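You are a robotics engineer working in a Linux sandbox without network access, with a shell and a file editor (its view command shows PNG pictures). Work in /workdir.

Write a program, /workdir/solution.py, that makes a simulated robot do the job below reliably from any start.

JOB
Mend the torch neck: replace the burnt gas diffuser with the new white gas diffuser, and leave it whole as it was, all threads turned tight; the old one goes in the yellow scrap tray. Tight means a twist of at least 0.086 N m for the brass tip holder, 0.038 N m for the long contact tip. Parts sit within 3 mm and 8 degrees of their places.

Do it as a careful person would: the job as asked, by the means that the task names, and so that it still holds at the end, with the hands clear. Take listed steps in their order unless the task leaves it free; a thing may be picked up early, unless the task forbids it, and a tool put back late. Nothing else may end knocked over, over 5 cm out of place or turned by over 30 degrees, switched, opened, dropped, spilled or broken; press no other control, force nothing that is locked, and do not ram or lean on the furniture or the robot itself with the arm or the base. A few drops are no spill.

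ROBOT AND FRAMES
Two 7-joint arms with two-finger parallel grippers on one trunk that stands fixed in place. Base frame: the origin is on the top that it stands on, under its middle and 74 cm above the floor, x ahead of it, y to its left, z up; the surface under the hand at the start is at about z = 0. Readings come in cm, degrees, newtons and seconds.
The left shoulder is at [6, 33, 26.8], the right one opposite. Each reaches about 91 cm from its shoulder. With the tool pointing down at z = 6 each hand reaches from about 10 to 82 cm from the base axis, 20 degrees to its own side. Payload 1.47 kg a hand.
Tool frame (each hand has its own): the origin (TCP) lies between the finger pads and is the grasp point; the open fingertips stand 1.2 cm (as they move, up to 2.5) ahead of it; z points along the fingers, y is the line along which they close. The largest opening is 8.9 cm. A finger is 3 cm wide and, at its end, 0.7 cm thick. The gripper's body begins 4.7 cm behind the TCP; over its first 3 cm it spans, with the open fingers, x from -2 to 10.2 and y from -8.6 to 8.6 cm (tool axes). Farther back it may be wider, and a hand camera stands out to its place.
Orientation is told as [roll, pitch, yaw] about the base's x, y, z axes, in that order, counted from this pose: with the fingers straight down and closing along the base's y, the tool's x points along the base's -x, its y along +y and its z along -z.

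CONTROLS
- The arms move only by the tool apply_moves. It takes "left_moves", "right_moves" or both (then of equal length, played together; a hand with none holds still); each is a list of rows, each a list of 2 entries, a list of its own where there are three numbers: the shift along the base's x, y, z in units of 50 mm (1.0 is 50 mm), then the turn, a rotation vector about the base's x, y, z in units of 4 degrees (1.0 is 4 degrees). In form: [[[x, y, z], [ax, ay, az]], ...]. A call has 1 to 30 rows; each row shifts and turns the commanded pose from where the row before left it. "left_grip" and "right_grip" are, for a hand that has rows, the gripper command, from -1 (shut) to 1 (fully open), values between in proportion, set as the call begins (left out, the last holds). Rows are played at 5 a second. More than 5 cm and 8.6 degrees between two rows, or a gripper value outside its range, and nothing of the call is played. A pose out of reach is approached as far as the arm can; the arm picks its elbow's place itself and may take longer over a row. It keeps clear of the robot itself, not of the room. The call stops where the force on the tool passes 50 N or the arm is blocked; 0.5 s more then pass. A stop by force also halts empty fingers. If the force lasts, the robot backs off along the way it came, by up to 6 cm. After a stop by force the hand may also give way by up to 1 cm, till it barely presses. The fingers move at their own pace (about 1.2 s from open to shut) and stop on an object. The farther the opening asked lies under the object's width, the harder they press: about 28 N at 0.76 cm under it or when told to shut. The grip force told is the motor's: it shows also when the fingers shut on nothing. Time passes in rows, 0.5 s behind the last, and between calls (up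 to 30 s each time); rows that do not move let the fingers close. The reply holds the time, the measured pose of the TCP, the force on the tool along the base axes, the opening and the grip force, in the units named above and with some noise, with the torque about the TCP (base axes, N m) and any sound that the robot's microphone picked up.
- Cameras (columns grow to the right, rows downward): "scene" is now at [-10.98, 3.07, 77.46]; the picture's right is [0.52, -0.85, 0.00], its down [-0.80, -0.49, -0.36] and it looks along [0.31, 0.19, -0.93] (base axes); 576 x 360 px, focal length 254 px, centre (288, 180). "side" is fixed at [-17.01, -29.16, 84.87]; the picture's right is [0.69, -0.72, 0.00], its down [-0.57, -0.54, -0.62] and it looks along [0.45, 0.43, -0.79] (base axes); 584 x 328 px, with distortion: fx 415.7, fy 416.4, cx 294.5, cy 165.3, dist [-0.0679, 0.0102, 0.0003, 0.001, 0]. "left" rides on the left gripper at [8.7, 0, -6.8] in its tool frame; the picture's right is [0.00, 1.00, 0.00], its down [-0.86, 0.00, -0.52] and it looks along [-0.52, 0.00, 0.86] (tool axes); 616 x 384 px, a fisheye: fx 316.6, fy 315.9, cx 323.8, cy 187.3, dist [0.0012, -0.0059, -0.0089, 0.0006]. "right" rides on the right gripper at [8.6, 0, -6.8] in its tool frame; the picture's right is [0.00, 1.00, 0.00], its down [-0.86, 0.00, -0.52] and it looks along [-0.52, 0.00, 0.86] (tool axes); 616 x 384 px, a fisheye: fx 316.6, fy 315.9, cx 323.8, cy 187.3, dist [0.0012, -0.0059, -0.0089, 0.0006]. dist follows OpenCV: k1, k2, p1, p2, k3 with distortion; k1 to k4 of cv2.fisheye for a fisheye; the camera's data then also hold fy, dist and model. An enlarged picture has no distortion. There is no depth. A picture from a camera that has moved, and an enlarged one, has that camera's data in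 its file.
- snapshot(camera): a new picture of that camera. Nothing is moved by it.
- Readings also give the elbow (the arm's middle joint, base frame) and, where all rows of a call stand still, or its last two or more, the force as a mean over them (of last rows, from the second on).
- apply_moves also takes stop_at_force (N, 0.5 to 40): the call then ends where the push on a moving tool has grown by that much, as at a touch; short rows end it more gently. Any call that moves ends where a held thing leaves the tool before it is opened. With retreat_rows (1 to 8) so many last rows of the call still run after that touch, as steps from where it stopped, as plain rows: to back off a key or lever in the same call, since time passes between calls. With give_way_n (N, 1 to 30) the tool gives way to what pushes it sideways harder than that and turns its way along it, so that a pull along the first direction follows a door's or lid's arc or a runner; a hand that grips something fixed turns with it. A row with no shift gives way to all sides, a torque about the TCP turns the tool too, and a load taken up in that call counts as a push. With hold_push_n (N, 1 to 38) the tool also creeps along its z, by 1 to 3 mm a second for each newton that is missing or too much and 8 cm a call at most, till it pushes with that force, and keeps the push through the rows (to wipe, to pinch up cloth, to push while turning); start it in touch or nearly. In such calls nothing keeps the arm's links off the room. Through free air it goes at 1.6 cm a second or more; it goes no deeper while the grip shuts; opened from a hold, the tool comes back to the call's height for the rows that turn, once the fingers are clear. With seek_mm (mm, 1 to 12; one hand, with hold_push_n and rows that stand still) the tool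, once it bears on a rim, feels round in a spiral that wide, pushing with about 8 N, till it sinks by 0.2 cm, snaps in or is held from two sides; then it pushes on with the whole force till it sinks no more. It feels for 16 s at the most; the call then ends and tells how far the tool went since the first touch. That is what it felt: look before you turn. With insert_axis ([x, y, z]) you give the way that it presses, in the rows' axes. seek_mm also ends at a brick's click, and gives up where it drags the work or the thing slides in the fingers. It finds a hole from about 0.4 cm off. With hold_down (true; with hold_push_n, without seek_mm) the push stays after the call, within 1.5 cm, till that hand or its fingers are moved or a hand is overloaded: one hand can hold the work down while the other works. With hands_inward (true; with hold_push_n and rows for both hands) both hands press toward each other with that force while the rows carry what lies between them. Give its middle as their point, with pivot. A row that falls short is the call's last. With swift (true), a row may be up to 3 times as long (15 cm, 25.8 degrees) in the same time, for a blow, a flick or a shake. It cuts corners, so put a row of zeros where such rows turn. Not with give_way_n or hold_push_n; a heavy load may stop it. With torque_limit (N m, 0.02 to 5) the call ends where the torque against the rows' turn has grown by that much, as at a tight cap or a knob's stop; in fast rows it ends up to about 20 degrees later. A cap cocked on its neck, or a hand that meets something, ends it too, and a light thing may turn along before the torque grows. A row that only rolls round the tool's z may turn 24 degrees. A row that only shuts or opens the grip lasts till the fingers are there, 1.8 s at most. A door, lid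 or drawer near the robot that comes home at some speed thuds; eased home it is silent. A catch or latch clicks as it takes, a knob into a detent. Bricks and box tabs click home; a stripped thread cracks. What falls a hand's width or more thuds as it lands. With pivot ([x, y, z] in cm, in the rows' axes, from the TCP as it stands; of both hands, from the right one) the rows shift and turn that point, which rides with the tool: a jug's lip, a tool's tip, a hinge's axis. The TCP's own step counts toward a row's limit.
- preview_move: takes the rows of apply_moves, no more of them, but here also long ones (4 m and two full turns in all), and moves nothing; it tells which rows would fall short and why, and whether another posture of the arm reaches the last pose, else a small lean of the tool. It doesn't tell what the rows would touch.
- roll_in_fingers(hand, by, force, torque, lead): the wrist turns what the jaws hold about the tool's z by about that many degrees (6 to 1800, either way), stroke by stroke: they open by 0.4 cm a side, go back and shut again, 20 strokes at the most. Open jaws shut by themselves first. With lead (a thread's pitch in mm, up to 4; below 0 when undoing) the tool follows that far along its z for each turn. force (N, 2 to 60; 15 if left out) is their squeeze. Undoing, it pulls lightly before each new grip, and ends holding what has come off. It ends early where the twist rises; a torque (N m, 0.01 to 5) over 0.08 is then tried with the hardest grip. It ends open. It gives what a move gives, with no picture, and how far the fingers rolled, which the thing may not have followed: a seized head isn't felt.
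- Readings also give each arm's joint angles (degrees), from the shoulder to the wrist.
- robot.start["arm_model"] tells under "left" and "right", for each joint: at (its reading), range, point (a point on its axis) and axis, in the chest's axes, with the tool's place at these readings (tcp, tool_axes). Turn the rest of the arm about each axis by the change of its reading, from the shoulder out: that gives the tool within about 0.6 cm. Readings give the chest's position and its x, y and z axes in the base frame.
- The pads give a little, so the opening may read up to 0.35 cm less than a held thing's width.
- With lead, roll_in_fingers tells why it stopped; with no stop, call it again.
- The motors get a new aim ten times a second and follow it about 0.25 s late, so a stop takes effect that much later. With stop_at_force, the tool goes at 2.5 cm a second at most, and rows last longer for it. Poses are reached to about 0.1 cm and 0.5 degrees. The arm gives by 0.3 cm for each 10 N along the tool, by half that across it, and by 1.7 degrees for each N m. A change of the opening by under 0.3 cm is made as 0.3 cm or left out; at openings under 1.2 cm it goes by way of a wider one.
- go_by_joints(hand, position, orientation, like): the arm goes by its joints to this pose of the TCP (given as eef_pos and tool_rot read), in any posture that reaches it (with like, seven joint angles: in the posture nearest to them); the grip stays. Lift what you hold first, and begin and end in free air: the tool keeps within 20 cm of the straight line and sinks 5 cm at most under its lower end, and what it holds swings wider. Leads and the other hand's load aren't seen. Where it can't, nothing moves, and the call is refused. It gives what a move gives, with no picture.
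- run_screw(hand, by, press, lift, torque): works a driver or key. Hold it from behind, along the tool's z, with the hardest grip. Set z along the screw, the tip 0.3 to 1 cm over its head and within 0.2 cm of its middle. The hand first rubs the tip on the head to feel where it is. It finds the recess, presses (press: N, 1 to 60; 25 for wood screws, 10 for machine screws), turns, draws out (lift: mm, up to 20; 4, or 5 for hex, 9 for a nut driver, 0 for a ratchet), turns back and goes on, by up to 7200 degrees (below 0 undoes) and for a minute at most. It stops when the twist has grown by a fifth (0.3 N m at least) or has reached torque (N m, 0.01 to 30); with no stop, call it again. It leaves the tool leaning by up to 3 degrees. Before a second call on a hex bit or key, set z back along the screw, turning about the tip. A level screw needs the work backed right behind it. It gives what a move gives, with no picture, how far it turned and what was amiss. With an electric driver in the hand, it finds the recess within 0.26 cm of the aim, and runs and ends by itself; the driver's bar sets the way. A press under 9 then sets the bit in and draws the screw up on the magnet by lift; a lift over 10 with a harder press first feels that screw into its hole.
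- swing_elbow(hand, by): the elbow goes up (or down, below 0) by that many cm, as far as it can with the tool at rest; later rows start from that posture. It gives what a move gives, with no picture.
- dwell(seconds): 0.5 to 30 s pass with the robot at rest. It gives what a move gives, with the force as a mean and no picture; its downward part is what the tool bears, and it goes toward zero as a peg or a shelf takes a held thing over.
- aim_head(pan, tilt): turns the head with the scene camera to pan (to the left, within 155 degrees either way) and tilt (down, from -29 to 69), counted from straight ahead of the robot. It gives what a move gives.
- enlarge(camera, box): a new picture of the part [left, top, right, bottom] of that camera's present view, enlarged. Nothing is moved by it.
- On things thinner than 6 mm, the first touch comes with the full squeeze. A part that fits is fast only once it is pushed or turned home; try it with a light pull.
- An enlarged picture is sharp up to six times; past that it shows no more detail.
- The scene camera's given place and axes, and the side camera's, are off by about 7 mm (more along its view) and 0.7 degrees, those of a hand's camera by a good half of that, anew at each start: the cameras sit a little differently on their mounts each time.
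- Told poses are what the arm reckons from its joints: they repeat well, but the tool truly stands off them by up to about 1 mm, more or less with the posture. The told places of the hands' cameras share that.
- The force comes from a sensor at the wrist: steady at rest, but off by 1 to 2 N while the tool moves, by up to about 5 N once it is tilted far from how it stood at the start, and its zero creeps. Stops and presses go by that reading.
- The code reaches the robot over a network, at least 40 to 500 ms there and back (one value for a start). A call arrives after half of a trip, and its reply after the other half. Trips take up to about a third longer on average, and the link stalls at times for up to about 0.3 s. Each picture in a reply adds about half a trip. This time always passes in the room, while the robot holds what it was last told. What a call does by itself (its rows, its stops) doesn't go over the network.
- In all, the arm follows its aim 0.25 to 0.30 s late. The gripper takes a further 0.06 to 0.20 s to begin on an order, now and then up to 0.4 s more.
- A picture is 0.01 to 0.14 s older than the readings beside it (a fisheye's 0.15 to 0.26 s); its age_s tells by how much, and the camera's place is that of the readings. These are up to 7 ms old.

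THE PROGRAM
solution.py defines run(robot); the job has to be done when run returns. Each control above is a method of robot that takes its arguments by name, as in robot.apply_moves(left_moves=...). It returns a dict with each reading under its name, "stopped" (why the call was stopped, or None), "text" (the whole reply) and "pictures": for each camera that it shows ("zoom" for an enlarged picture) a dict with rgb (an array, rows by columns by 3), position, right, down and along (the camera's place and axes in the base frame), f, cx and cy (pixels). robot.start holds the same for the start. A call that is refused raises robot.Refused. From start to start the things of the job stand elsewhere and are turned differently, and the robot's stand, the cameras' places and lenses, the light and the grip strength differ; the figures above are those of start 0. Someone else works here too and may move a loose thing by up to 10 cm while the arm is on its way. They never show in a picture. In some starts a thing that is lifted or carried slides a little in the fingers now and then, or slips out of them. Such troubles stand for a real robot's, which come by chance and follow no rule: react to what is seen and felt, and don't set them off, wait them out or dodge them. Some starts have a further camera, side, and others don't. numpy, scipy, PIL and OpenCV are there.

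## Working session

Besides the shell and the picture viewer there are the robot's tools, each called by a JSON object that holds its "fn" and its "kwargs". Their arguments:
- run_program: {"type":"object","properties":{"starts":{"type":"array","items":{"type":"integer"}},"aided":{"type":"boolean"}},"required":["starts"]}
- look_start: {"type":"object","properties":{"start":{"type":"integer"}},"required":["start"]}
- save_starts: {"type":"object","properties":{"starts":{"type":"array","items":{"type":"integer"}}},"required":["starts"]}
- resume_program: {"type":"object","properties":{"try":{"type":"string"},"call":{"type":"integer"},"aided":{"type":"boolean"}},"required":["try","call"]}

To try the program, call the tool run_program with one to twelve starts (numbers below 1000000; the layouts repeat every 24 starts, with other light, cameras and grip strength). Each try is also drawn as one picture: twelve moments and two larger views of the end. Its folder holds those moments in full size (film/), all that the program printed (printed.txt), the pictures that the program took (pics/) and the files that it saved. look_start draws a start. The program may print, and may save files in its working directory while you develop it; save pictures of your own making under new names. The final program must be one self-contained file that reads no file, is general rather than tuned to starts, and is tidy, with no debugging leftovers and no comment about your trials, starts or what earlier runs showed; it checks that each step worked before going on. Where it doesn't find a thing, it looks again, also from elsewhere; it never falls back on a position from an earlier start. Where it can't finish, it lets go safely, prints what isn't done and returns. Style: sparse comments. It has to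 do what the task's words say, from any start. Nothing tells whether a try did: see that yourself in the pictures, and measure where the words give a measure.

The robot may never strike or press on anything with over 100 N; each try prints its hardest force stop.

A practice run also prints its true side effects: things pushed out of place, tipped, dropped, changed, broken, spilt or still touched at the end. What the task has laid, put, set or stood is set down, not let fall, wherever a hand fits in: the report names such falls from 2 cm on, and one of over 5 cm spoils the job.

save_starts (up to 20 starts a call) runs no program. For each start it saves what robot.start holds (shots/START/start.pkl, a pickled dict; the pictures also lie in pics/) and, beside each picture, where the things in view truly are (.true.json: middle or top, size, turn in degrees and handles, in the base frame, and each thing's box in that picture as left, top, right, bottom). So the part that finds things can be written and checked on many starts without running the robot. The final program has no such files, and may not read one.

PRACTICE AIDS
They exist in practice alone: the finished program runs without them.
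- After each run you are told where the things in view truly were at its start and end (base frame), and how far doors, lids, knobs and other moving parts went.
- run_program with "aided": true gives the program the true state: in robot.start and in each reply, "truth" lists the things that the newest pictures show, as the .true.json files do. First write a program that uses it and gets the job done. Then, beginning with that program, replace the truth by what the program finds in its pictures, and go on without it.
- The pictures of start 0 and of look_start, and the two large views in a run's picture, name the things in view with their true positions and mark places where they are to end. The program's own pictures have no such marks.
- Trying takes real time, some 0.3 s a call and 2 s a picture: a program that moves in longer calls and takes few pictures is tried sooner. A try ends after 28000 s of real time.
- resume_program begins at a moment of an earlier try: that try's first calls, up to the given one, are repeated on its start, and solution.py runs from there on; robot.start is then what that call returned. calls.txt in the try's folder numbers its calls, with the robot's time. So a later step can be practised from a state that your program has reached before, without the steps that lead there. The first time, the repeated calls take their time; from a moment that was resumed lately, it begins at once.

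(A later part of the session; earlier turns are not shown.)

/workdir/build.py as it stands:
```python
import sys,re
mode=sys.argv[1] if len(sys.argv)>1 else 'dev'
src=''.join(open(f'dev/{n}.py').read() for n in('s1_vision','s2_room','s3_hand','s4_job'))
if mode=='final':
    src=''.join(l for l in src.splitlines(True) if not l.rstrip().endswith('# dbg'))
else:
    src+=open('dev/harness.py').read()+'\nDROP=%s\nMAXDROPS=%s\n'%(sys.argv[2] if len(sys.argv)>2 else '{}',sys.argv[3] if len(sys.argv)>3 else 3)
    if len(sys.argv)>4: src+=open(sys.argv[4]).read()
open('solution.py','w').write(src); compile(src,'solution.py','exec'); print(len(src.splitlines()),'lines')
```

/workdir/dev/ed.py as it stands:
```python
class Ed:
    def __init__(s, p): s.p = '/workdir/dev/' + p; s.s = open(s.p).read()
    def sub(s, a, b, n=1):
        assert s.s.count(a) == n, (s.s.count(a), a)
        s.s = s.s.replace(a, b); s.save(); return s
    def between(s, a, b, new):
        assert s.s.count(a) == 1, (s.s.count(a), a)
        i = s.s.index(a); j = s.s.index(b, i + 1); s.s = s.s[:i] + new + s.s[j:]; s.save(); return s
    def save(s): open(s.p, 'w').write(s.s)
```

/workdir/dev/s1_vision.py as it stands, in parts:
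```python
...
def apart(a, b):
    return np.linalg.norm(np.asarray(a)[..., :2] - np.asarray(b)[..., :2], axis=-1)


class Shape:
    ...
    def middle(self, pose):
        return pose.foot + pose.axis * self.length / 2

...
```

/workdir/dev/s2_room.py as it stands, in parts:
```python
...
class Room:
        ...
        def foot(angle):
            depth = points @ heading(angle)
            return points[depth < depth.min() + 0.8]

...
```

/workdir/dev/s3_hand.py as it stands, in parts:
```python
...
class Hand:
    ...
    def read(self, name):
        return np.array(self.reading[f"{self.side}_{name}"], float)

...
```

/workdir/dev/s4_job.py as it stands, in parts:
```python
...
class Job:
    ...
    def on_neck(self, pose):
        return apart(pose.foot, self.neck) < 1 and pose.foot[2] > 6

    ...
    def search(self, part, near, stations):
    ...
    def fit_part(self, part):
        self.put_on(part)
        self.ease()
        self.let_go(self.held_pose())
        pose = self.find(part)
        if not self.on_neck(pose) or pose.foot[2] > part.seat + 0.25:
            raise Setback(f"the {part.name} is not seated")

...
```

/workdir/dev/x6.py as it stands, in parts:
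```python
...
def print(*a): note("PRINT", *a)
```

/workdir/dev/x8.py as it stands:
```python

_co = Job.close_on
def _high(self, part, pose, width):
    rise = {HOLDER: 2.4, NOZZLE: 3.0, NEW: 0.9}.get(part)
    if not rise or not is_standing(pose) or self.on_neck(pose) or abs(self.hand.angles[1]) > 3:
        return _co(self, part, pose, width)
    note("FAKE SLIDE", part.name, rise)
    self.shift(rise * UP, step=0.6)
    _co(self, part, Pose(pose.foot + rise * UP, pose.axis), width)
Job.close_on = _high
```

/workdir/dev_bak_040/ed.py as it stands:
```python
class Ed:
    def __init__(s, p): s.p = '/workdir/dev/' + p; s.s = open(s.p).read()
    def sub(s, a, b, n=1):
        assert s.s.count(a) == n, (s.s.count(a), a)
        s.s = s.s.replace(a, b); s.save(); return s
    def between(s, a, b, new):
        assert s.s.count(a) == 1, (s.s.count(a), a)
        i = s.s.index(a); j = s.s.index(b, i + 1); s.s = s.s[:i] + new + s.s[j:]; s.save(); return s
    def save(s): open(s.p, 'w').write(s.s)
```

{"fn": "run_program", "kwargs": {"starts": [2040,2041,2042,2043], "aided": true}}

```text
start 2040: the program ran to its end; ended at 864 s after 466 calls; force stops 0; side effects: none; picture: runs/044_start2040/film.png
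truly, at the start (base frame, cm): white gas diffuser middle [29.0, 26.3, 1.9], turned -94.0 degrees; long contact tip middle [24.5, 8.0, 12.9], turned -90.0 degrees; push-on nozzle middle [24.5, 8.0, 10.5], turned -90.0 degrees; scrap tray top [23.8, -7.9, 0.4], turned -64.0 degrees; leaflet middle [50.6, 2.8, 12.8], turned -81.0 degrees; contact tip box middle [53.5, 40.0, 1.4], turned -90.0 degrees; spares board middle [29.0, 26.3, 0.9], turned -94.0 degrees; gas nozzle box middle [61.5, 40.0, 1.8], turned -90.0 degrees; orange spatter blanket middle [24.4, 58.9, 2.3], its own corners [[22.6, 60.0, 0.1], [19.7, 45.6, 2.7], [24.0, 57.9, 6.7], [31.9, 74.5, 0.6]], 24% lying open; yellow scrap tray middle [23.8, -7.9, 1.4], turned -64.0 degrees; torch neck stand middle [24.5, 8.0, 5.6], turned -90.0 degrees
truly, at the end (base frame, cm): white gas diffuser middle [24.5, 8.0, 8.7], turned -78.0 degrees; long contact tip middle [24.5, 8.0, 12.9], turned -46.0 degrees; push-on nozzle middle [24.5, 8.0, 10.5], turned -89.0 degrees; burnt gas diffuser middle [23.7, -7.9, 1.4], turned -121.0 degrees; scrap tray top [23.8, -7.9, 0.4], turned -64.0 degrees; torch neck stand middle [24.5, 8.0, 5.6], turned -90.0 degrees; yellow scrap tray middle [23.8, -7.9, 1.4], turned -64.0 degrees; leaflet middle [50.6, 2.8, 12.8], turned -81.0 degrees; orange spatter blanket middle [24.4, 58.9, 2.3], its own corners [[22.6, 60.0, 0.1], [19.7, 45.6, 2.7], [24.0, 57.9, 6.7], [31.9, 74.5, 0.6]], 24% lying open; blanket weight middle [32.3, 78.5, 2.3], turned -90.0 degrees; blanket weight middle [25.1, 79.3, 2.3], turned -90.0 degrees; spares board middle [29.0, 26.3, 0.9], turned -94.0 degrees; blanket weight middle [17.8, 78.5, 2.3], turned -90.0 degrees
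Trying again: the tip holder slipped out of the fingers.
Trying again: the washer slipped out of the fingers.
Trying again: the tip holder slipped out of the fingers.
Done: the new diffuser is in the neck and the burnt one in the tray.
CHECK ok [-0.1  0.   0. ] t 863.9 pics 79 drops 0

start 2041: the program ran to its end; ended at 579 s after 340 calls; force stops 1, the hardest at 50 N; side effects: none; picture: runs/044_start2041/film.png
truly, at the start (base frame, cm): white gas diffuser middle [28.6, 15.2, 1.9], turned -93.0 degrees; long contact tip middle [24.5, -2.0, 12.9], turned -90.0 degrees; push-on nozzle middle [24.5, -2.0, 10.5], turned -90.0 degrees; scrap tray top [25.9, -17.6, 0.4], turned -110.0 degrees; leaflet middle [48.4, -3.0, 12.8], turned -86.0 degrees; spares board middle [28.6, 15.2, 0.9], turned -93.0 degrees; torch neck stand middle [24.5, -2.0, 5.6], turned -90.0 degrees; contact tip box middle [53.5, 30.0, 1.4], turned -90.0 degrees; yellow scrap tray middle [25.9, -17.6, 1.4], turned -110.0 degrees; gas nozzle box middle [61.5, 30.0, 1.8], turned -90.0 degrees
truly, at the end (base frame, cm): white gas diffuser middle [28.5, 15.3, 1.9], turned -100.0 degrees; red insulating washer middle [33.2, -50.1, 0.3], turned 163.0 degrees; brass tip holder middle [51.0, -36.9, 0.8], turned -111.0 degrees; long contact tip middle [51.0, -36.9, 2.6], turned -111.0 degrees; push-on nozzle middle [37.7, -37.4, 4.0], turned -174.0 degrees; burnt gas diffuser middle [25.8, -17.8, 1.4], turned -131.0 degrees; scrap tray top [25.9, -17.6, 0.4], turned -110.0 degrees; torch neck stand middle [24.5, -2.0, 5.6], turned -90.0 degrees; yellow scrap tray middle [25.9, -17.6, 1.4], turned -110.0 degrees; leaflet middle [48.4, -3.0, 12.8], turned -86.0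 degrees; blanket weight middle [32.4, 68.5, 2.3], turned -90.0 degrees; blanket weight middle [25.1, 69.3, 2.3], turned -90.0 degrees; spares board middle [28.6, 15.3, 0.9], turned -93.0 degrees; blanket weight middle [17.9, 68.5, 2.3], turned -90.0 degrees; weight rack middle [21.5, 77.5, 0.9], turned -90.0 degrees; orange spatter blanket middle [24.5, 48.9, 2.3], its own corners [[22.6, 50.0, 0.1], [19.7, 35.6, 2.7], [24.0, 47.9, 6.7], [31.9, 64.5, 0.6]], 24% lying open
Trying again: the fingers missed the new diffuser.
Trying again: the fingers missed the new diffuser.
Trying again: the fingers missed the new diffuser.
Trying again: the fingers missed the new diffuser.
Trying again: the fingers missed the new diffuser.
Trying again: the fingers missed the new diffuser.
Trying again: the fingers missed the new diffuser.
Trying again: the fingers missed the new diffuser.
Trying again: the fingers missed the new diffuser.
Stopped: too many setbacks with the new diffuser. Not done: fit the new diffuser; fit the washer; screw the tip holder tight; turn the contact tip tight; push on the nozzle; see that the burnt diffuser is still in the tray.
CHECK [('push-on nozzle', [13.2, -35.4, -6.5], 0), ('brass tip holder', [26.5, -34.9, -10.3], 0), ('long contact tip', [26.5, -34.9, -10.2], 0), ('red insulating washer', [8.7, -48.1, -9.7], 0), ('white gas diffuser', [4.0, 17.3, -6.8], 0)] [-0.1 -0.2  0. ] t 578.4 pics 54 drops 0

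start 2042: the program ran to its end; ended at 676 s after 340 calls; force stops 0; side effects: none; picture: runs/044_start2042/film.png
truly, at the start (base frame, cm): white gas diffuser middle [25.1, 10.3, 1.9], turned -111.0 degrees; long contact tip middle [24.5, -7.0, 12.9], turned -90.0 degrees; push-on nozzle middle [24.5, -7.0, 10.5], turned -90.0 degrees; scrap tray top [23.5, -27.9, 0.4], turned -111.0 degrees; leaflet middle [49.5, -11.5, 12.8], turned -84.0 degrees; yellow scrap tray middle [23.5, -27.9, 1.4], turned -111.0 degrees; torch neck stand middle [24.5, -7.0, 5.6], turned -90.0 degrees; spares board middle [25.1, 10.3, 0.9], turned -111.0 degrees; contact tip box middle [53.5, 25.0, 1.4], turned -90.0 degrees; gas nozzle box middle [61.5, 25.0, 1.8], turned -90.0 degrees
truly, at the end (base frame, cm): white gas diffuser middle [25.2, 10.4, 1.9], turned -107.0 degrees; red insulating washer middle [28.1, -56.2, 0.3], turned 148.0 degrees; long contact tip middle [49.3, -45.7, 2.6], turned -91.0 degrees; push-on nozzle middle [35.8, -44.9, 4.0], turned 173.0 degrees; burnt gas diffuser middle [26.1, -27.6, 1.4], turned -179.0 degrees; scrap tray top [23.6, -28.0, 0.4], turned -111.0 degrees; torch neck stand middle [24.5, -7.0, 5.6], turned -90.0 degrees; yellow scrap tray middle [23.6, -28.0, 1.4], turned -111.0 degrees; leaflet middle [49.5, -11.5, 12.8], turned -84.0 degrees; blanket weight middle [32.4, 63.5, 2.3], turned -90.0 degrees; blanket weight middle [25.1, 64.3, 2.3], turned -90.0 degrees; spares board middle [25.1, 10.3, 0.9], turned -111.0 degrees; blanket weight middle [17.9, 63.5, 2.3], turned -90.0 degrees; weight rack middle [21.5, 72.5, 0.9], turned -90.0 degrees; blanket weight middle [10.6, 64.3, 2.3], turned -90.0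 degrees; orange spatter blanket middle [24.5, 43.9, 2.3], its own corners [[22.6, 45.0, 0.1], [19.7, 30.6, 2.7], [24.0, 42.9, 6.7], [31.9, 59.5, 0.6]], 24% lying open
Trying again: the fingers missed the new diffuser.
Trying again: the fingers missed the new diffuser.
Trying again: the fingers missed the new diffuser.
Trying again: the fingers missed the new diffuser.
Trying again: the fingers missed the new diffuser.
Trying again: the fingers missed the new diffuser.
Trying again: the fingers missed the new diffuser.
Trying again: the fingers missed the new diffuser.
Trying again: the fingers missed the new diffuser.
Stopped: too many setbacks with the new diffuser. Not done: fit the new diffuser; fit the washer; screw the tip holder tight; turn the contact tip tight; push on the nozzle; see that the burnt diffuser is still in the tray.
CHECK [('push-on nozzle', [11.3, -37.9, -6.5], 0), ('brass tip holder', [24.8, -38.7, -10.3], 0), ('long contact tip', [24.8, -38.7, -10.2], 0), ('red insulating washer', [3.6, -49.2, -9.7], 0), ('white gas diffuser', [0.7, 17.4, -6.8], 0)] [2.5 0.4 0. ] t 675.0 pics 54 drops 0

start 2043: the program ran to its end; ended at 1199 s after 673 calls; force stops 0; side effects: none; picture: runs/044_start2043/film.png
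truly, at the start (base frame, cm): white gas diffuser middle [26.0, 25.8, 1.9], turned -79.0 degrees; long contact tip middle [24.5, 8.0, 12.9], turned -90.0 degrees; push-on nozzle middle [24.5, 8.0, 10.5], turned -90.0 degrees; scrap tray top [23.8, -8.2, 0.4], turned -91.0 degrees; leaflet middle [49.9, 8.5, 12.8], turned -83.0 degrees; spares board middle [26.0, 25.8, 0.9], turned -79.0 degrees; contact tip box middle [53.5, 40.0, 1.4], turned -90.0 degrees; torch neck stand middle [24.5, 8.0, 5.6], turned -90.0 degrees; yellow scrap tray middle [23.8, -8.2, 1.4], turned -91.0 degrees; gas nozzle box middle [61.5, 40.0, 1.8], turned -90.0 degrees; orange spatter blanket middle [24.5, 58.9, 2.3], its own corners [[22.6, 60.0, 0.1], [19.7, 45.6, 2.7], [24.0, 57.9, 6.7], [31.9, 74.5, 0.6]], 24% lying open
truly, at the end (base frame, cm): white gas diffuser middle [24.6, 8.0, 8.7], turned -21.0 degrees; long contact tip middle [24.5, 8.0, 12.9], turned -90.0 degrees; push-on nozzle middle [24.6, 8.2, 10.6], turned -89.0 degrees; burnt gas diffuser middle [23.8, -8.4, 1.4], turned -122.0 degrees; scrap tray top [23.8, -8.2, 0.4], turned -91.0 degrees; torch neck stand middle [24.5, 8.0, 5.6], turned -90.0 degrees; yellow scrap tray middle [23.8, -8.2, 1.4], turned -91.0 degrees; leaflet middle [49.9, 8.5, 12.8], turned -83.0 degrees; orange spatter blanket middle [24.5, 58.9, 2.3], its own corners [[22.6, 60.0, 0.1], [19.7, 45.6, 2.7], [24.0, 57.9, 6.7], [31.9, 74.5, 0.6]], 24% lying open; blanket weight middle [32.4, 78.5, 2.3], turned -90.0 degrees; blanket weight middle [25.1, 79.3, 2.3], turned -90.0 degrees; spares board middle [26.0, 25.8, 0.9], turned -79.0 degrees; blanket weight middle [17.9, 78.5, 2.3], turned -90.0 degrees
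Trying again: the fingers missed the new diffuser.
Trying again: the fingers missed the new diffuser.
Trying again: the fingers missed the new diffuser.
Trying again: the fingers missed the new diffuser.
Trying again: the fingers missed the new diffuser.
Trying again: the fingers missed the new diffuser.
Trying again: the fingers missed the new diffuser.
Trying again: the new diffuser slipped out of the fingers.
Done: the new diffuser is in the neck and the burnt one in the tray.
CHECK [('push-on nozzle', [0.1, 0.2, 0.1], 3)] [ 0.  -0.2  0. ] t 1199.0 pics 106 drops 0
```

```bash
cd /workdir && cp final_v1.py solution.py; for r in runs/044_*; do echo $r; awk '/FAKE/{p=1} /^.{5} ==/{p=0} p' $r/log.txt | grep "FAKE\|held\|lowered\|PRINT" | sed -E 's/\[[^]]*\] \[[^]]*\] (-?[0-9.]+) \|/\1 |/g' | cut -c1-90 | head -20; done
```

```text
runs/044_start2040
[ 23] FAKE SLIDE tip holder 2.40
[ 25]   held tip holder 0.10 | 0.56 | 0.61 |
[ 25]    held-vs-truth [ 0.21  0.03 -0.04] tilt 2 -0.20
[ 36] FAKE SLIDE new diffuser 0.90
[ 37]   held new diffuser 0.25 | 0.81 |
[ 37]    held-vs-truth [ 0.06  0.06 -0.07] tilt 0 0.20
[ 38]   lowered new diffuser -0.03 [0.3 0.2 0.5] stopped in row 15 (right hand): the force
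[ 58] FAKE SLIDE tip holder 2.40
[ 58] PRINT Trying again: the tip holder slipped out of the fingers.
[ 64] FAKE SLIDE tip holder 2.40
[ 65]   held tip holder 0.20 | 0.73 |
[ 65]    held-vs-truth [-0.54  0.05  0.83] tilt 1 -7.60
[ 66]   lowered tip holder 0.60 [ 1.7  3.9 -0.8] stopped in row 3 (right hand): the force 
[ 66]   lowered tip holder 0.60 [ 1.9  3.9 -1. ] stopped in row 3 (right hand): the force 
[ 66]   lowered tip holder 0.60 [ 2.4  2.1 -0.2] stopped in row 3 (right hand): the force 
[ 66]   lowered tip holder 0.61 [1.1 1.1 0.4] stopped in row 3 (right hand): the force on 
[ 66]   lowered tip holder 0.61 [0.7 1.1 0.3] stopped in row 3 (right hand): the force on 
[ 66]   lowered tip holder 0.58 [ 0.6  1.4 -0.3] stopped in row 3 (right hand): the force 
[ 66]   lowered tip holder 0.61 [-0.1  0.7  0.1] stopped in row 3 (right hand): the force 
[ 66]   lowered tip holder 0.60 [1.  1.  0.2] stopped in row 3 (right hand): the force on 
runs/044_start2041
[ 29] FAKE SLIDE new diffuser 0.90
[ 29] PRINT Trying again: the fingers missed the new diffuser.
[ 32] FAKE SLIDE new diffuser 0.90
[ 32] PRINT Trying again: the fingers missed the new diffuser.
[ 35] FAKE SLIDE new diffuser 0.90
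[ 35] PRINT Trying again: the fingers missed the new diffuser.
[ 38] FAKE SLIDE new diffuser 0.90
[ 38] PRINT Trying again: the fingers missed the new diffuser.
[ 41] FAKE SLIDE new diffuser 0.90
[ 41] PRINT Trying again: the fingers missed the new diffuser.
[ 44] FAKE SLIDE new diffuser 0.90
[ 44] PRINT Trying again: the fingers missed the new diffuser.
[ 47] FAKE SLIDE new diffuser 0.90
[ 47] PRINT Trying again: the fingers missed the new diffuser.
[ 50] FAKE SLIDE new diffuser 0.90
[ 50] PRINT Trying again: the fingers missed the new diffuser.
[ 53] FAKE SLIDE new diffuser 0.90
[ 53] PRINT Trying again: the fingers missed the new diffuser.
[ 53] PRINT Stopped: too many setbacks with the new diffuser. Not done: fit the new diffus
[ 54] PRINT CHECK [('push-on nozzle', [13.2, -35.4, -6.5], 0), ('brass tip holder', [26.5,
runs/044_start2042
[ 29] FAKE SLIDE new diffuser 0.90
[ 29] PRINT Trying again: the fingers missed the new diffuser.
[ 32] FAKE SLIDE new diffuser 0.90
[ 32] PRINT Trying again: the fingers missed the new diffuser.
[ 35] FAKE SLIDE new diffuser 0.90
[ 35] PRINT Trying again: the fingers missed the new diffuser.
[ 38] FAKE SLIDE new diffuser 0.90
[ 38] PRINT Trying again: the fingers missed the new diffuser.
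[ 41] FAKE SLIDE new diffuser 0.90
[ 41] PRINT Trying again: the fingers missed the new diffuser.
[ 44] FAKE SLIDE new diffuser 0.90
[ 44] PRINT Trying again: the fingers missed the new diffuser.
[ 47] FAKE SLIDE new diffuser 0.90
[ 47] PRINT Trying again: the fingers missed the new diffuser.
[ 50] FAKE SLIDE new diffuser 0.90
[ 50] PRINT Trying again: the fingers missed the new diffuser.
[ 53] FAKE SLIDE new diffuser 0.90
[ 53] PRINT Trying again: the fingers missed the new diffuser.
[ 53] PRINT Stopped: too many setbacks with the new diffuser. Not done: fit the new diffus
[ 54] PRINT CHECK [('push-on nozzle', [11.3, -37.9, -6.5], 0), ('brass tip holder', [24.8,
runs/044_start2043
[ 29] FAKE SLIDE new diffuser 0.90
[ 29] PRINT Trying again: the fingers missed the new diffuser.
[ 32] FAKE SLIDE new diffuser 0.90
[ 32] PRINT Trying again: the fingers missed the new diffuser.
[ 35] FAKE SLIDE new diffuser 0.90
[ 35] PRINT Trying again: the fingers missed the new diffuser.
[ 38] FAKE SLIDE new diffuser 0.90
[ 38] PRINT Trying again: the fingers missed the new diffuser.
[ 41] FAKE SLIDE new diffuser 0.90
[ 41] PRINT Trying again: the fingers missed the new diffuser.
[ 44] FAKE SLIDE new diffuser 0.90
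[ 44] PRINT Trying again: the fingers missed the new diffuser.
[ 47] FAKE SLIDE new diffuser 0.90
[ 47] PRINT Trying again: the fingers missed the new diffuser.
[ 50] FAKE SLIDE new diffuser 0.90
[ 51]   held new diffuser 0.19 | 0.69 |
[ 51]    held-vs-truth [ 0.09  0.01 -0.04] tilt 1 -0.00
[ 51] PRINT Trying again: the new diffuser slipped out of the fingers.
[ 66]   held new diffuser 0.56 | 0.77 |
[ 66]    held-vs-truth [ 0.18 -0.02 -0.08] tilt 90 70.00
```

```bash
cd /workdir && F='s/\[[^]]*\] \[[^]]*\] (-?[0-9.]+) \|/\1 |/g'; awk '/^\[ 66\]/{p=1} p' runs/044_start2040/log.txt | grep "FAKE\|held\|lowered\|PRINT\|set down\|roll" | sed -E "$F" | cut -c1-80 | sed -n '9,40p'; echo; awk '/== push on/{p=1} p' runs/044_start2043/log.txt | grep "FAKE\|held\|lowered\|PRINT\|set down\|on neck\|heard" | sed -E "$F" | cut -c1-100; echo; grep -h -B2 -A1 "passed\|50 N\|!!!" runs/044_start2041/log.txt | cut -c1-160 | head
```

```text
[ 66]   lowered tip holder 0.61 [-0.2  3.4 -0.8] stopped in row 3 (right hand): 
[ 67]   held tip holder 0.47 | 0.84 |
[ 67]    held-vs-truth [ 0.11  0.02 -0.11] tilt 0 -7.60
[ 68]   lowered tip holder -0.11 [ 0.2  0.6 -0.2] stopped in row 5 (right hand):
[ 69]   roll it turns too hard, or the strokes slip, at about 0.22 N m [-0.069 -
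[ 73] FAKE SLIDE nozzle 3.00
[ 74]   held nozzle 0.18 | 0.87 |
[ 74]    held-vs-truth [ 0.07 -0.01 -0.07] tilt 0 0.00
[ 75]   lowered nozzle 3.72 [ 0.3 -0.2  0.5] stopped in row 18 (right hand): the
[ 75]   lowered nozzle 3.72 [ 0.4 -0.3  0.6] stopped in row 3 (right hand): the 
[ 75]   lowered nozzle 3.70 [0.4 0.  0. ] stopped in row 3 (right hand): the for
[ 75]   lowered nozzle 3.72 [ 0.  -0.5  0.2] stopped in row 3 (right hand): the 
[ 75]   lowered nozzle 3.13 [0.4 0.  0.2] stopped in row 5 (right hand): the for
[ 75]   lowered nozzle 3.13 [ 0.1 -0.2  0.4] stopped in row 3 (right hand): the 
[ 75]   lowered nozzle 3.09 [ 0.8  0.  -0.2] stopped in row 3 (right hand): the 
[ 75]   lowered nozzle 1.48 [ 0.6  0.6 -1.6] None [ 0.036 -0.149  7.982]
[ 75]   lowered nozzle -0.08 [-0.6 -3.6 14.5] None [0.203 0.073 6.424]
[ 78] PRINT Done: the new diffuser is in the neck and the burnt one in the tray.
[ 79] PRINT CHECK ok [-0.1  0.   0. ] t 863.90 pics 79 drops 0

[ 99] FAKE SLIDE nozzle 3.00
[101]   held nozzle 0.17 | 0.65 | 0.83 |
[101]    held-vs-truth [ 0.17  0.02 -0.1 ] tilt 1 -0.30
[102]   lowered nozzle 1.49 [ 1.2 -0.5 -0.8] None [0.077 0.015 7.989]
[102]     ['heard: snap']
[102]   lowered nozzle -0.01 [ 0.5 -3.9 16.1] None [0.285 0.207 6.49 ]
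[103]   on neck nozzle [-0.004 -0.01   0.036] [0.034 0.045 0.998] 0.85 1.00
[105] PRINT Done: the new diffuser is in the neck and the burnt one in the tray.
[106] PRINT CHECK [('push-on nozzle', [0.1, 0.2, 0.1], 3)] [ 0.  -0.2  0. ] t 1199.00 pics 106 drops
```

```bash
cd /workdir && python3 - <<'E'
import glob,re,collections,numpy as np
D=collections.defaultdict(list)
LEN={'nozzle':8,'washer':.6,'new diffuser':2}
for f in sorted(glob.glob('runs/03[3-7]_*/log.txt')+glob.glob('runs/04*/log.txt')):
    L=open(f).read().split('\n')
    for i,l in enumerate(L):
        k=re.search(r'on neck (nozzle|washer|new diffuser) \[(.*?)\] \[(.*?)\]',l)
        if k and any('lowered' in x for x in L[i-3:i]):
            p,a=np.array(k[2].split(),float),np.array(k[3].split(),float)
            m=p+a*LEN[k[1]]/2
            t=re.search(r'tilt (\d+) (\d+)',L[i+1])
            D[k[1]].append((round(float(np.hypot(*m[:2])),2),round(float(p[2]),2),t and t[1],f.split('/')[1][:3]))
for p,L in D.items():
    print(p,len(L),np.percentile([x[0] for x in L],[50,90,100]).round(2),'z',np.percentile([x[1] for x in L],[0,50,100]),sorted(L)[-6:])
E
```

```text
new diffuser 45 [0.04 0.08 0.11] z [-0.02  0.05  0.17] [(0.08, 0.03, '0', '037'), (0.08, 0.04, '0', '037'), (0.09, -0.01, '0', '041'), (0.09, 0.17, '0', '037'), (0.1, 0.02, '0', '042'), (0.11, 0.05, '0', '033')]
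washer 45 [0.05 0.09 0.12] z [-0.09  0.    0.11] [(0.09, -0.0, '0', '040'), (0.09, 0.02, '0', '037'), (0.1, -0.01, '0', '043'), (0.1, 0.02, '0', '044'), (0.11, -0.01, '0', '042'), (0.12, -0.01, '0', '035')]
nozzle 45 [0.06 0.12 0.22] z [-0.1  -0.04  0.04] [(0.12, -0.04, '0', '033'), (0.12, -0.03, '1', '041'), (0.14, 0.0, '1', '041'), (0.15, -0.01, '2', '042'), (0.15, 0.0, '2', '041'), (0.22, 0.04, '3', '044')]
```

```bash
cd /workdir && grep -n "closed new\|stopped\|heard" runs/044_start2041/log.txt | cut -c1-150 | head -14; python3 - <<'E'
import sys; sys.path.insert(0,'dev')
from ed import Ed
e=Ed('s4_job.py')
e.sub('''        if not self.on_neck(pose) or pose.foot[2] > part.seat + 0.25:
''','''        if apart(part.middle(pose), self.neck) > 0.2 or abs(pose.foot[2] - part.seat) > 0.25:
''')
E
sed -i 's/{HOLDER: 2.4, NOZZLE: 3.0, NEW: 0.9}.get(part)/{HOLDER: 2.4, NOZZLE: 3.0}.get(part)/' dev/x8.py; python3 build.py dev "{}" 0 dev/x8.py
```

```text
24:[ 13]     ['heard: pop']
36:[ 17]   roll it has come off its thread and is still held [ 0.079  0.037 14.   ] [ 0.  -0.5 39.1] 1.55 stopped: it has come off its thread and is s
68:[ 29]   closed new diffuser 0.00 [-0.2  0.4  3.1]
76:[ 32]   closed new diffuser 0.00 [-0.1  0.6  3.1]
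85:[ 35]   closed new diffuser 0.00 [-2.4 -3.  13.5]
93:[ 38]   closed new diffuser 0.00 [-2.1 -3.6 12.4]
102:[ 41]   closed new diffuser 0.00 [-1.1 -0.4  2. ]
110:[ 44]   closed new diffuser 0.00 [-0.6 -0.4  1.1]
119:[ 47]   closed new diffuser 0.00 [-2.1 -3.9 12.8]
127:[ 50]   closed new diffuser 0.00 [-2.  -4.3 13. ]
136:[ 53]   closed new diffuser 0.00 [-0.8 -1.2  2.5]
1649 lines
```

{"fn": "run_program", "kwargs": {"starts": [2041,2042,2043,2044], "aided": true}}

```text
start 2041: the program ran to its end; ended at 800 s after 447 calls; force stops 0; side effects: none; picture: runs/045_start2041/film.png
truly, at the start (base frame, cm): white gas diffuser middle [28.6, 15.2, 1.9], turned -93.0 degrees; long contact tip middle [24.5, -2.0, 12.9], turned -90.0 degrees; push-on nozzle middle [24.5, -2.0, 10.5], turned -90.0 degrees; scrap tray top [25.9, -17.6, 0.4], turned -110.0 degrees; leaflet middle [48.4, -3.0, 12.8], turned -86.0 degrees; spares board middle [28.6, 15.2, 0.9], turned -93.0 degrees; torch neck stand middle [24.5, -2.0, 5.6], turned -90.0 degrees; contact tip box middle [53.5, 30.0, 1.4], turned -90.0 degrees; yellow scrap tray middle [25.9, -17.6, 1.4], turned -110.0 degrees; gas nozzle box middle [61.5, 30.0, 1.8], turned -90.0 degrees
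truly, at the end (base frame, cm): white gas diffuser middle [24.6, -2.0, 8.7], turned -82.0 degrees; long contact tip middle [24.5, -2.0, 12.9], turned -53.0 degrees; push-on nozzle middle [24.6, -1.9, 10.6], turned 128.0 degrees; burnt gas diffuser middle [25.9, -17.8, 1.4], turned -132.0 degrees; scrap tray top [25.9, -17.6, 0.4], turned -110.0 degrees; torch neck stand middle [24.5, -2.0, 5.6], turned -90.0 degrees; yellow scrap tray middle [25.9, -17.6, 1.4], turned -110.0 degrees; leaflet middle [48.4, -3.0, 12.8], turned -86.0 degrees; blanket weight middle [32.4, 68.5, 2.3], turned -90.0 degrees; blanket weight middle [25.1, 69.3, 2.3], turned -90.0 degrees; spares board middle [28.6, 15.2, 0.9], turned -93.0 degrees; blanket weight middle [17.9, 68.5, 2.3], turned -90.0 degrees; weight rack middle [21.5, 77.5, 0.9], turned -90.0 degrees; orange spatter blanket middle [24.5, 48.9, 2.3], its own corners [[22.6, 50.0, 0.1], [19.7, 35.6, 2.7], [24.0, 47.9, 6.7], [31.9, 64.5, 0.6]], 24% lying open; blanket weight middle [10.6, 69.3, 2.3], turned -90.0 degrees
Trying again: the washer slipped out of the fingers.
Trying again: the nozzle slipped out of the fingers.
Trying again: the nozzle slipped out of the fingers.
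Done: the new diffuser is in the neck and the burnt one in the tray.
CHECK ok [ 0.  -0.2  0. ] t 799.3 pics 76 drops 0

start 2042: the program ran to its end; ended at 1027 s after 528 calls; force stops 0; side effects: none; picture: runs/045_start2042/film.png
truly, at the start (base frame, cm): white gas diffuser middle [25.1, 10.3, 1.9], turned -111.0 degrees; long contact tip middle [24.5, -7.0, 12.9], turned -90.0 degrees; push-on nozzle middle [24.5, -7.0, 10.5], turned -90.0 degrees; scrap tray top [23.5, -27.9, 0.4], turned -111.0 degrees; leaflet middle [49.5, -11.5, 12.8], turned -84.0 degrees; yellow scrap tray middle [23.5, -27.9, 1.4], turned -111.0 degrees; torch neck stand middle [24.5, -7.0, 5.6], turned -90.0 degrees; spares board middle [25.1, 10.3, 0.9], turned -111.0 degrees; contact tip box middle [53.5, 25.0, 1.4], turned -90.0 degrees; gas nozzle box middle [61.5, 25.0, 1.8], turned -90.0 degrees
truly, at the end (base frame, cm): white gas diffuser middle [24.6, -7.0, 8.7], turned -102.0 degrees; long contact tip middle [24.5, -7.0, 12.9], turned 36.0 degrees; push-on nozzle middle [24.6, -6.8, 10.6], turned -91.0 degrees; burnt gas diffuser middle [26.1, -27.5, 1.4], turned -179.0 degrees; scrap tray top [23.6, -28.0, 0.4], turned -111.0 degrees; torch neck stand middle [24.5, -7.0, 5.6], turned -90.0 degrees; yellow scrap tray middle [23.6, -28.0, 1.4], turned -111.0 degrees; leaflet middle [49.5, -11.5, 12.8], turned -84.0 degrees; blanket weight middle [32.4, 63.5, 2.3], turned -90.0 degrees; blanket weight middle [25.1, 64.3, 2.3], turned -90.0 degrees; spares board middle [25.1, 10.3, 0.9], turned -111.0 degrees; blanket weight middle [17.9, 63.5, 2.3], turned -90.0 degrees; weight rack middle [21.5, 72.5, 0.9], turned -90.0 degrees; blanket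 weight middle [10.6, 64.3, 2.3], turned -90.0 degrees; orange spatter blanket middle [24.5, 43.9, 2.3], its own corners [[22.6, 45.0, 0.1], [19.7, 30.6, 2.7], [24.0, 42.9, 6.7], [31.9, 59.5, 0.6]], 24% lying open
Trying again: the tip holder slipped out of the fingers.
Trying again: the tip holder does not go on.
Done: the new diffuser is in the neck and the burnt one in the tray.
CHECK [('push-on nozzle', [0.1, 0.2, 0.1], 3)] [2.5 0.5 0. ] t 1026.0 pics 84 drops 0

start 2043: the program ran to its end; ended at 721 s after 393 calls; force stops 0; side effects: none; picture: runs/045_start2043/film.png
truly, at the start (base frame, cm): white gas diffuser middle [26.0, 25.8, 1.9], turned -79.0 degrees; long contact tip middle [24.5, 8.0, 12.9], turned -90.0 degrees; push-on nozzle middle [24.5, 8.0, 10.5], turned -90.0 degrees; scrap tray top [23.8, -8.2, 0.4], turned -91.0 degrees; leaflet middle [49.9, 8.5, 12.8], turned -83.0 degrees; spares board middle [26.0, 25.8, 0.9], turned -79.0 degrees; contact tip box middle [53.5, 40.0, 1.4], turned -90.0 degrees; torch neck stand middle [24.5, 8.0, 5.6], turned -90.0 degrees; yellow scrap tray middle [23.8, -8.2, 1.4], turned -91.0 degrees; gas nozzle box middle [61.5, 40.0, 1.8], turned -90.0 degrees; orange spatter blanket middle [24.5, 58.9, 2.3], its own corners [[22.6, 60.0, 0.1], [19.7, 45.6, 2.7], [24.0, 57.9, 6.7], [31.9, 74.5, 0.6]], 24% lying open
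truly, at the end (base frame, cm): white gas diffuser middle [24.5, 8.0, 8.7], turned -64.0 degrees; long contact tip middle [24.5, 8.0, 12.9], turned -63.0 degrees; push-on nozzle middle [24.6, 8.1, 10.5], turned -86.0 degrees; burnt gas diffuser middle [23.8, -8.3, 1.4], turned -122.0 degrees; scrap tray top [23.8, -8.2, 0.4], turned -91.0 degrees; torch neck stand middle [24.5, 8.0, 5.6], turned -90.0 degrees; yellow scrap tray middle [23.8, -8.2, 1.4], turned -91.0 degrees; leaflet middle [49.9, 8.5, 12.8], turned -83.0 degrees; orange spatter blanket middle [24.5, 58.9, 2.3], its own corners [[22.6, 60.0, 0.1], [19.7, 45.6, 2.7], [24.0, 57.9, 6.7], [31.9, 74.5, 0.6]], 24% lying open; blanket weight middle [32.4, 78.5, 2.3], turned -90.0 degrees; blanket weight middle [25.1, 79.3, 2.3], turned -90.0 degrees; spares board middle [26.0, 25.8, 0.9], turned -79.0 degrees; blanket weight middle [17.9, 78.5, 2.3], turned -90.0 degrees
Trying again: the nozzle is not seated.
Done: the new diffuser is in the neck and the burnt one in the tray.
CHECK ok [ 0.  -0.1  0. ] t 720.8 pics 61 drops 0

start 2044: the program ran to its end; ended at 762 s after 458 calls; force stops 0; side effects: none; picture: runs/045_start2044/film.png
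truly, at the start (base frame, cm): white gas diffuser middle [26.3, 14.5, 1.9], turned -109.0 degrees; long contact tip middle [24.5, -2.0, 12.9], turned -90.0 degrees; push-on nozzle middle [24.5, -2.0, 10.5], turned -90.0 degrees; scrap tray top [25.4, -20.0, 0.4], turned -97.0 degrees; yellow scrap tray middle [25.4, -20.0, 1.4], turned -97.0 degrees; leaflet middle [50.3, -3.1, 12.8], turned -103.0 degrees; torch neck stand middle [24.5, -2.0, 5.6], turned -90.0 degrees; spares board middle [26.3, 14.5, 0.9], turned -109.0 degrees
truly, at the end (base frame, cm): white gas diffuser middle [24.6, -2.0, 8.7], turned -97.0 degrees; long contact tip middle [24.5, -2.0, 12.9], turned -82.0 degrees; push-on nozzle middle [24.5, -1.9, 10.5], turned -86.0 degrees; burnt gas diffuser middle [25.3, -20.1, 1.4], turned -134.0 degrees; scrap tray top [25.4, -20.0, 0.4], turned -97.0 degrees; torch neck stand middle [24.5, -2.0, 5.6], turned -90.0 degrees; yellow scrap tray middle [25.4, -20.0, 1.4], turned -97.0 degrees; leaflet middle [50.3, -3.1, 12.8], turned -103.0 degrees; blanket weight middle [32.3, 68.5, 2.3], turned -90.0 degrees; blanket weight middle [25.1, 69.3, 2.3], turned -90.0 degrees; spares board middle [26.3, 14.5, 0.9], turned -109.0 degrees; blanket weight middle [17.8, 68.5, 2.3], turned -90.0 degrees; weight rack middle [21.5, 77.5, 0.9], turned -90.0 degrees; orange spatter blanket middle [24.5, 48.9, 2.3], its own corners [[22.6, 50.0, 0.1], [19.7, 35.6, 2.7], [24.0, 47.9, 6.7], [31.9, 64.5, 0.6]], 24% lying open; blanket weight middle [10.6, 69.3, 2.3], turned -90.0 degrees
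Trying again: the washer has been moved.
Trying again: the tip holder does not go on.
Done: the new diffuser is in the neck and the burnt one in the tray.
CHECK ok [-0.1 -0.1  0. ] t 761.9 pics 72 drops 0
```

```bash
cd /workdir && cp final_v1.py solution.py; for r in runs/045_*; do echo $r; grep "held-vs\|on neck nozzle" $r/log.txt | tail -5 | cut -c1-90; grep -c lowered $r/log.txt; done
```

```text
runs/045_start2041
[ 49]    held-vs-truth [-0.19 -0.07  0.19] tilt 1 -1.70
[ 51]    held-vs-truth [ 0.02 -0.09 -0.16] tilt 1 -1.90
[ 64]   on neck nozzle None None 0 None
[ 71]    held-vs-truth [-0.03 -0.03 -0.06] tilt 0 0.20
[ 73]   on neck nozzle [ 0.053 -0.025 -0.02 ] [0.008 0.039 0.999] 0.82 1.00
15
runs/045_start2042
[ 66]    held-vs-truth [ 0.06  0.02 -0.01] tilt 2 -0.00
[ 74]    held-vs-truth [-0.39  0.02  0.25] tilt 1 2.10
[ 77]    held-vs-truth [-0.24  0.06  0.28] tilt 3 2.10
[ 79]    held-vs-truth [ 0.03 -0.1  -0.07] tilt 2 3.70
[ 81]   on neck nozzle [ 0.051 -0.031  0.039] [0.016 0.046 0.999] 0.89 1.00
50
runs/045_start2043
[ 51]    held-vs-truth [ 0.19 -0.02 -0.06] tilt 0 -0.40
[ 53]   on neck nozzle [ 0.114 -0.032 -0.011] [0.012 0.039 0.999] 0.65 1.00
[ 54]   on neck nozzle [-0.231 -0.107  0.125] [0.044 0.044 0.998] 0.57 1.00
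[ 56]    held-vs-truth [-0.07  0.02  0.07] tilt 3 2.40
[ 58]   on neck nozzle [0.06  0.039 0.03 ] [0.019 0.018 1.   ] 0.86 1.00
19
runs/045_start2044
[ 52]    held-vs-truth [-0.19 -0.02  0.18] tilt 1 -8.50
[ 54]    held-vs-truth [-0.03  0.01  0.1 ] tilt 0 -9.40
[ 59]    held-vs-truth [-0.12 -0.09 -0.06] tilt 1 0.10
[ 67]    held-vs-truth [-0.   -0.14 -0.05] tilt 1 -0.80
[ 69]   on neck nozzle [ 0.061 -0.052  0.005] [0.003 0.032 0.999] 0.92 1.00
35
```

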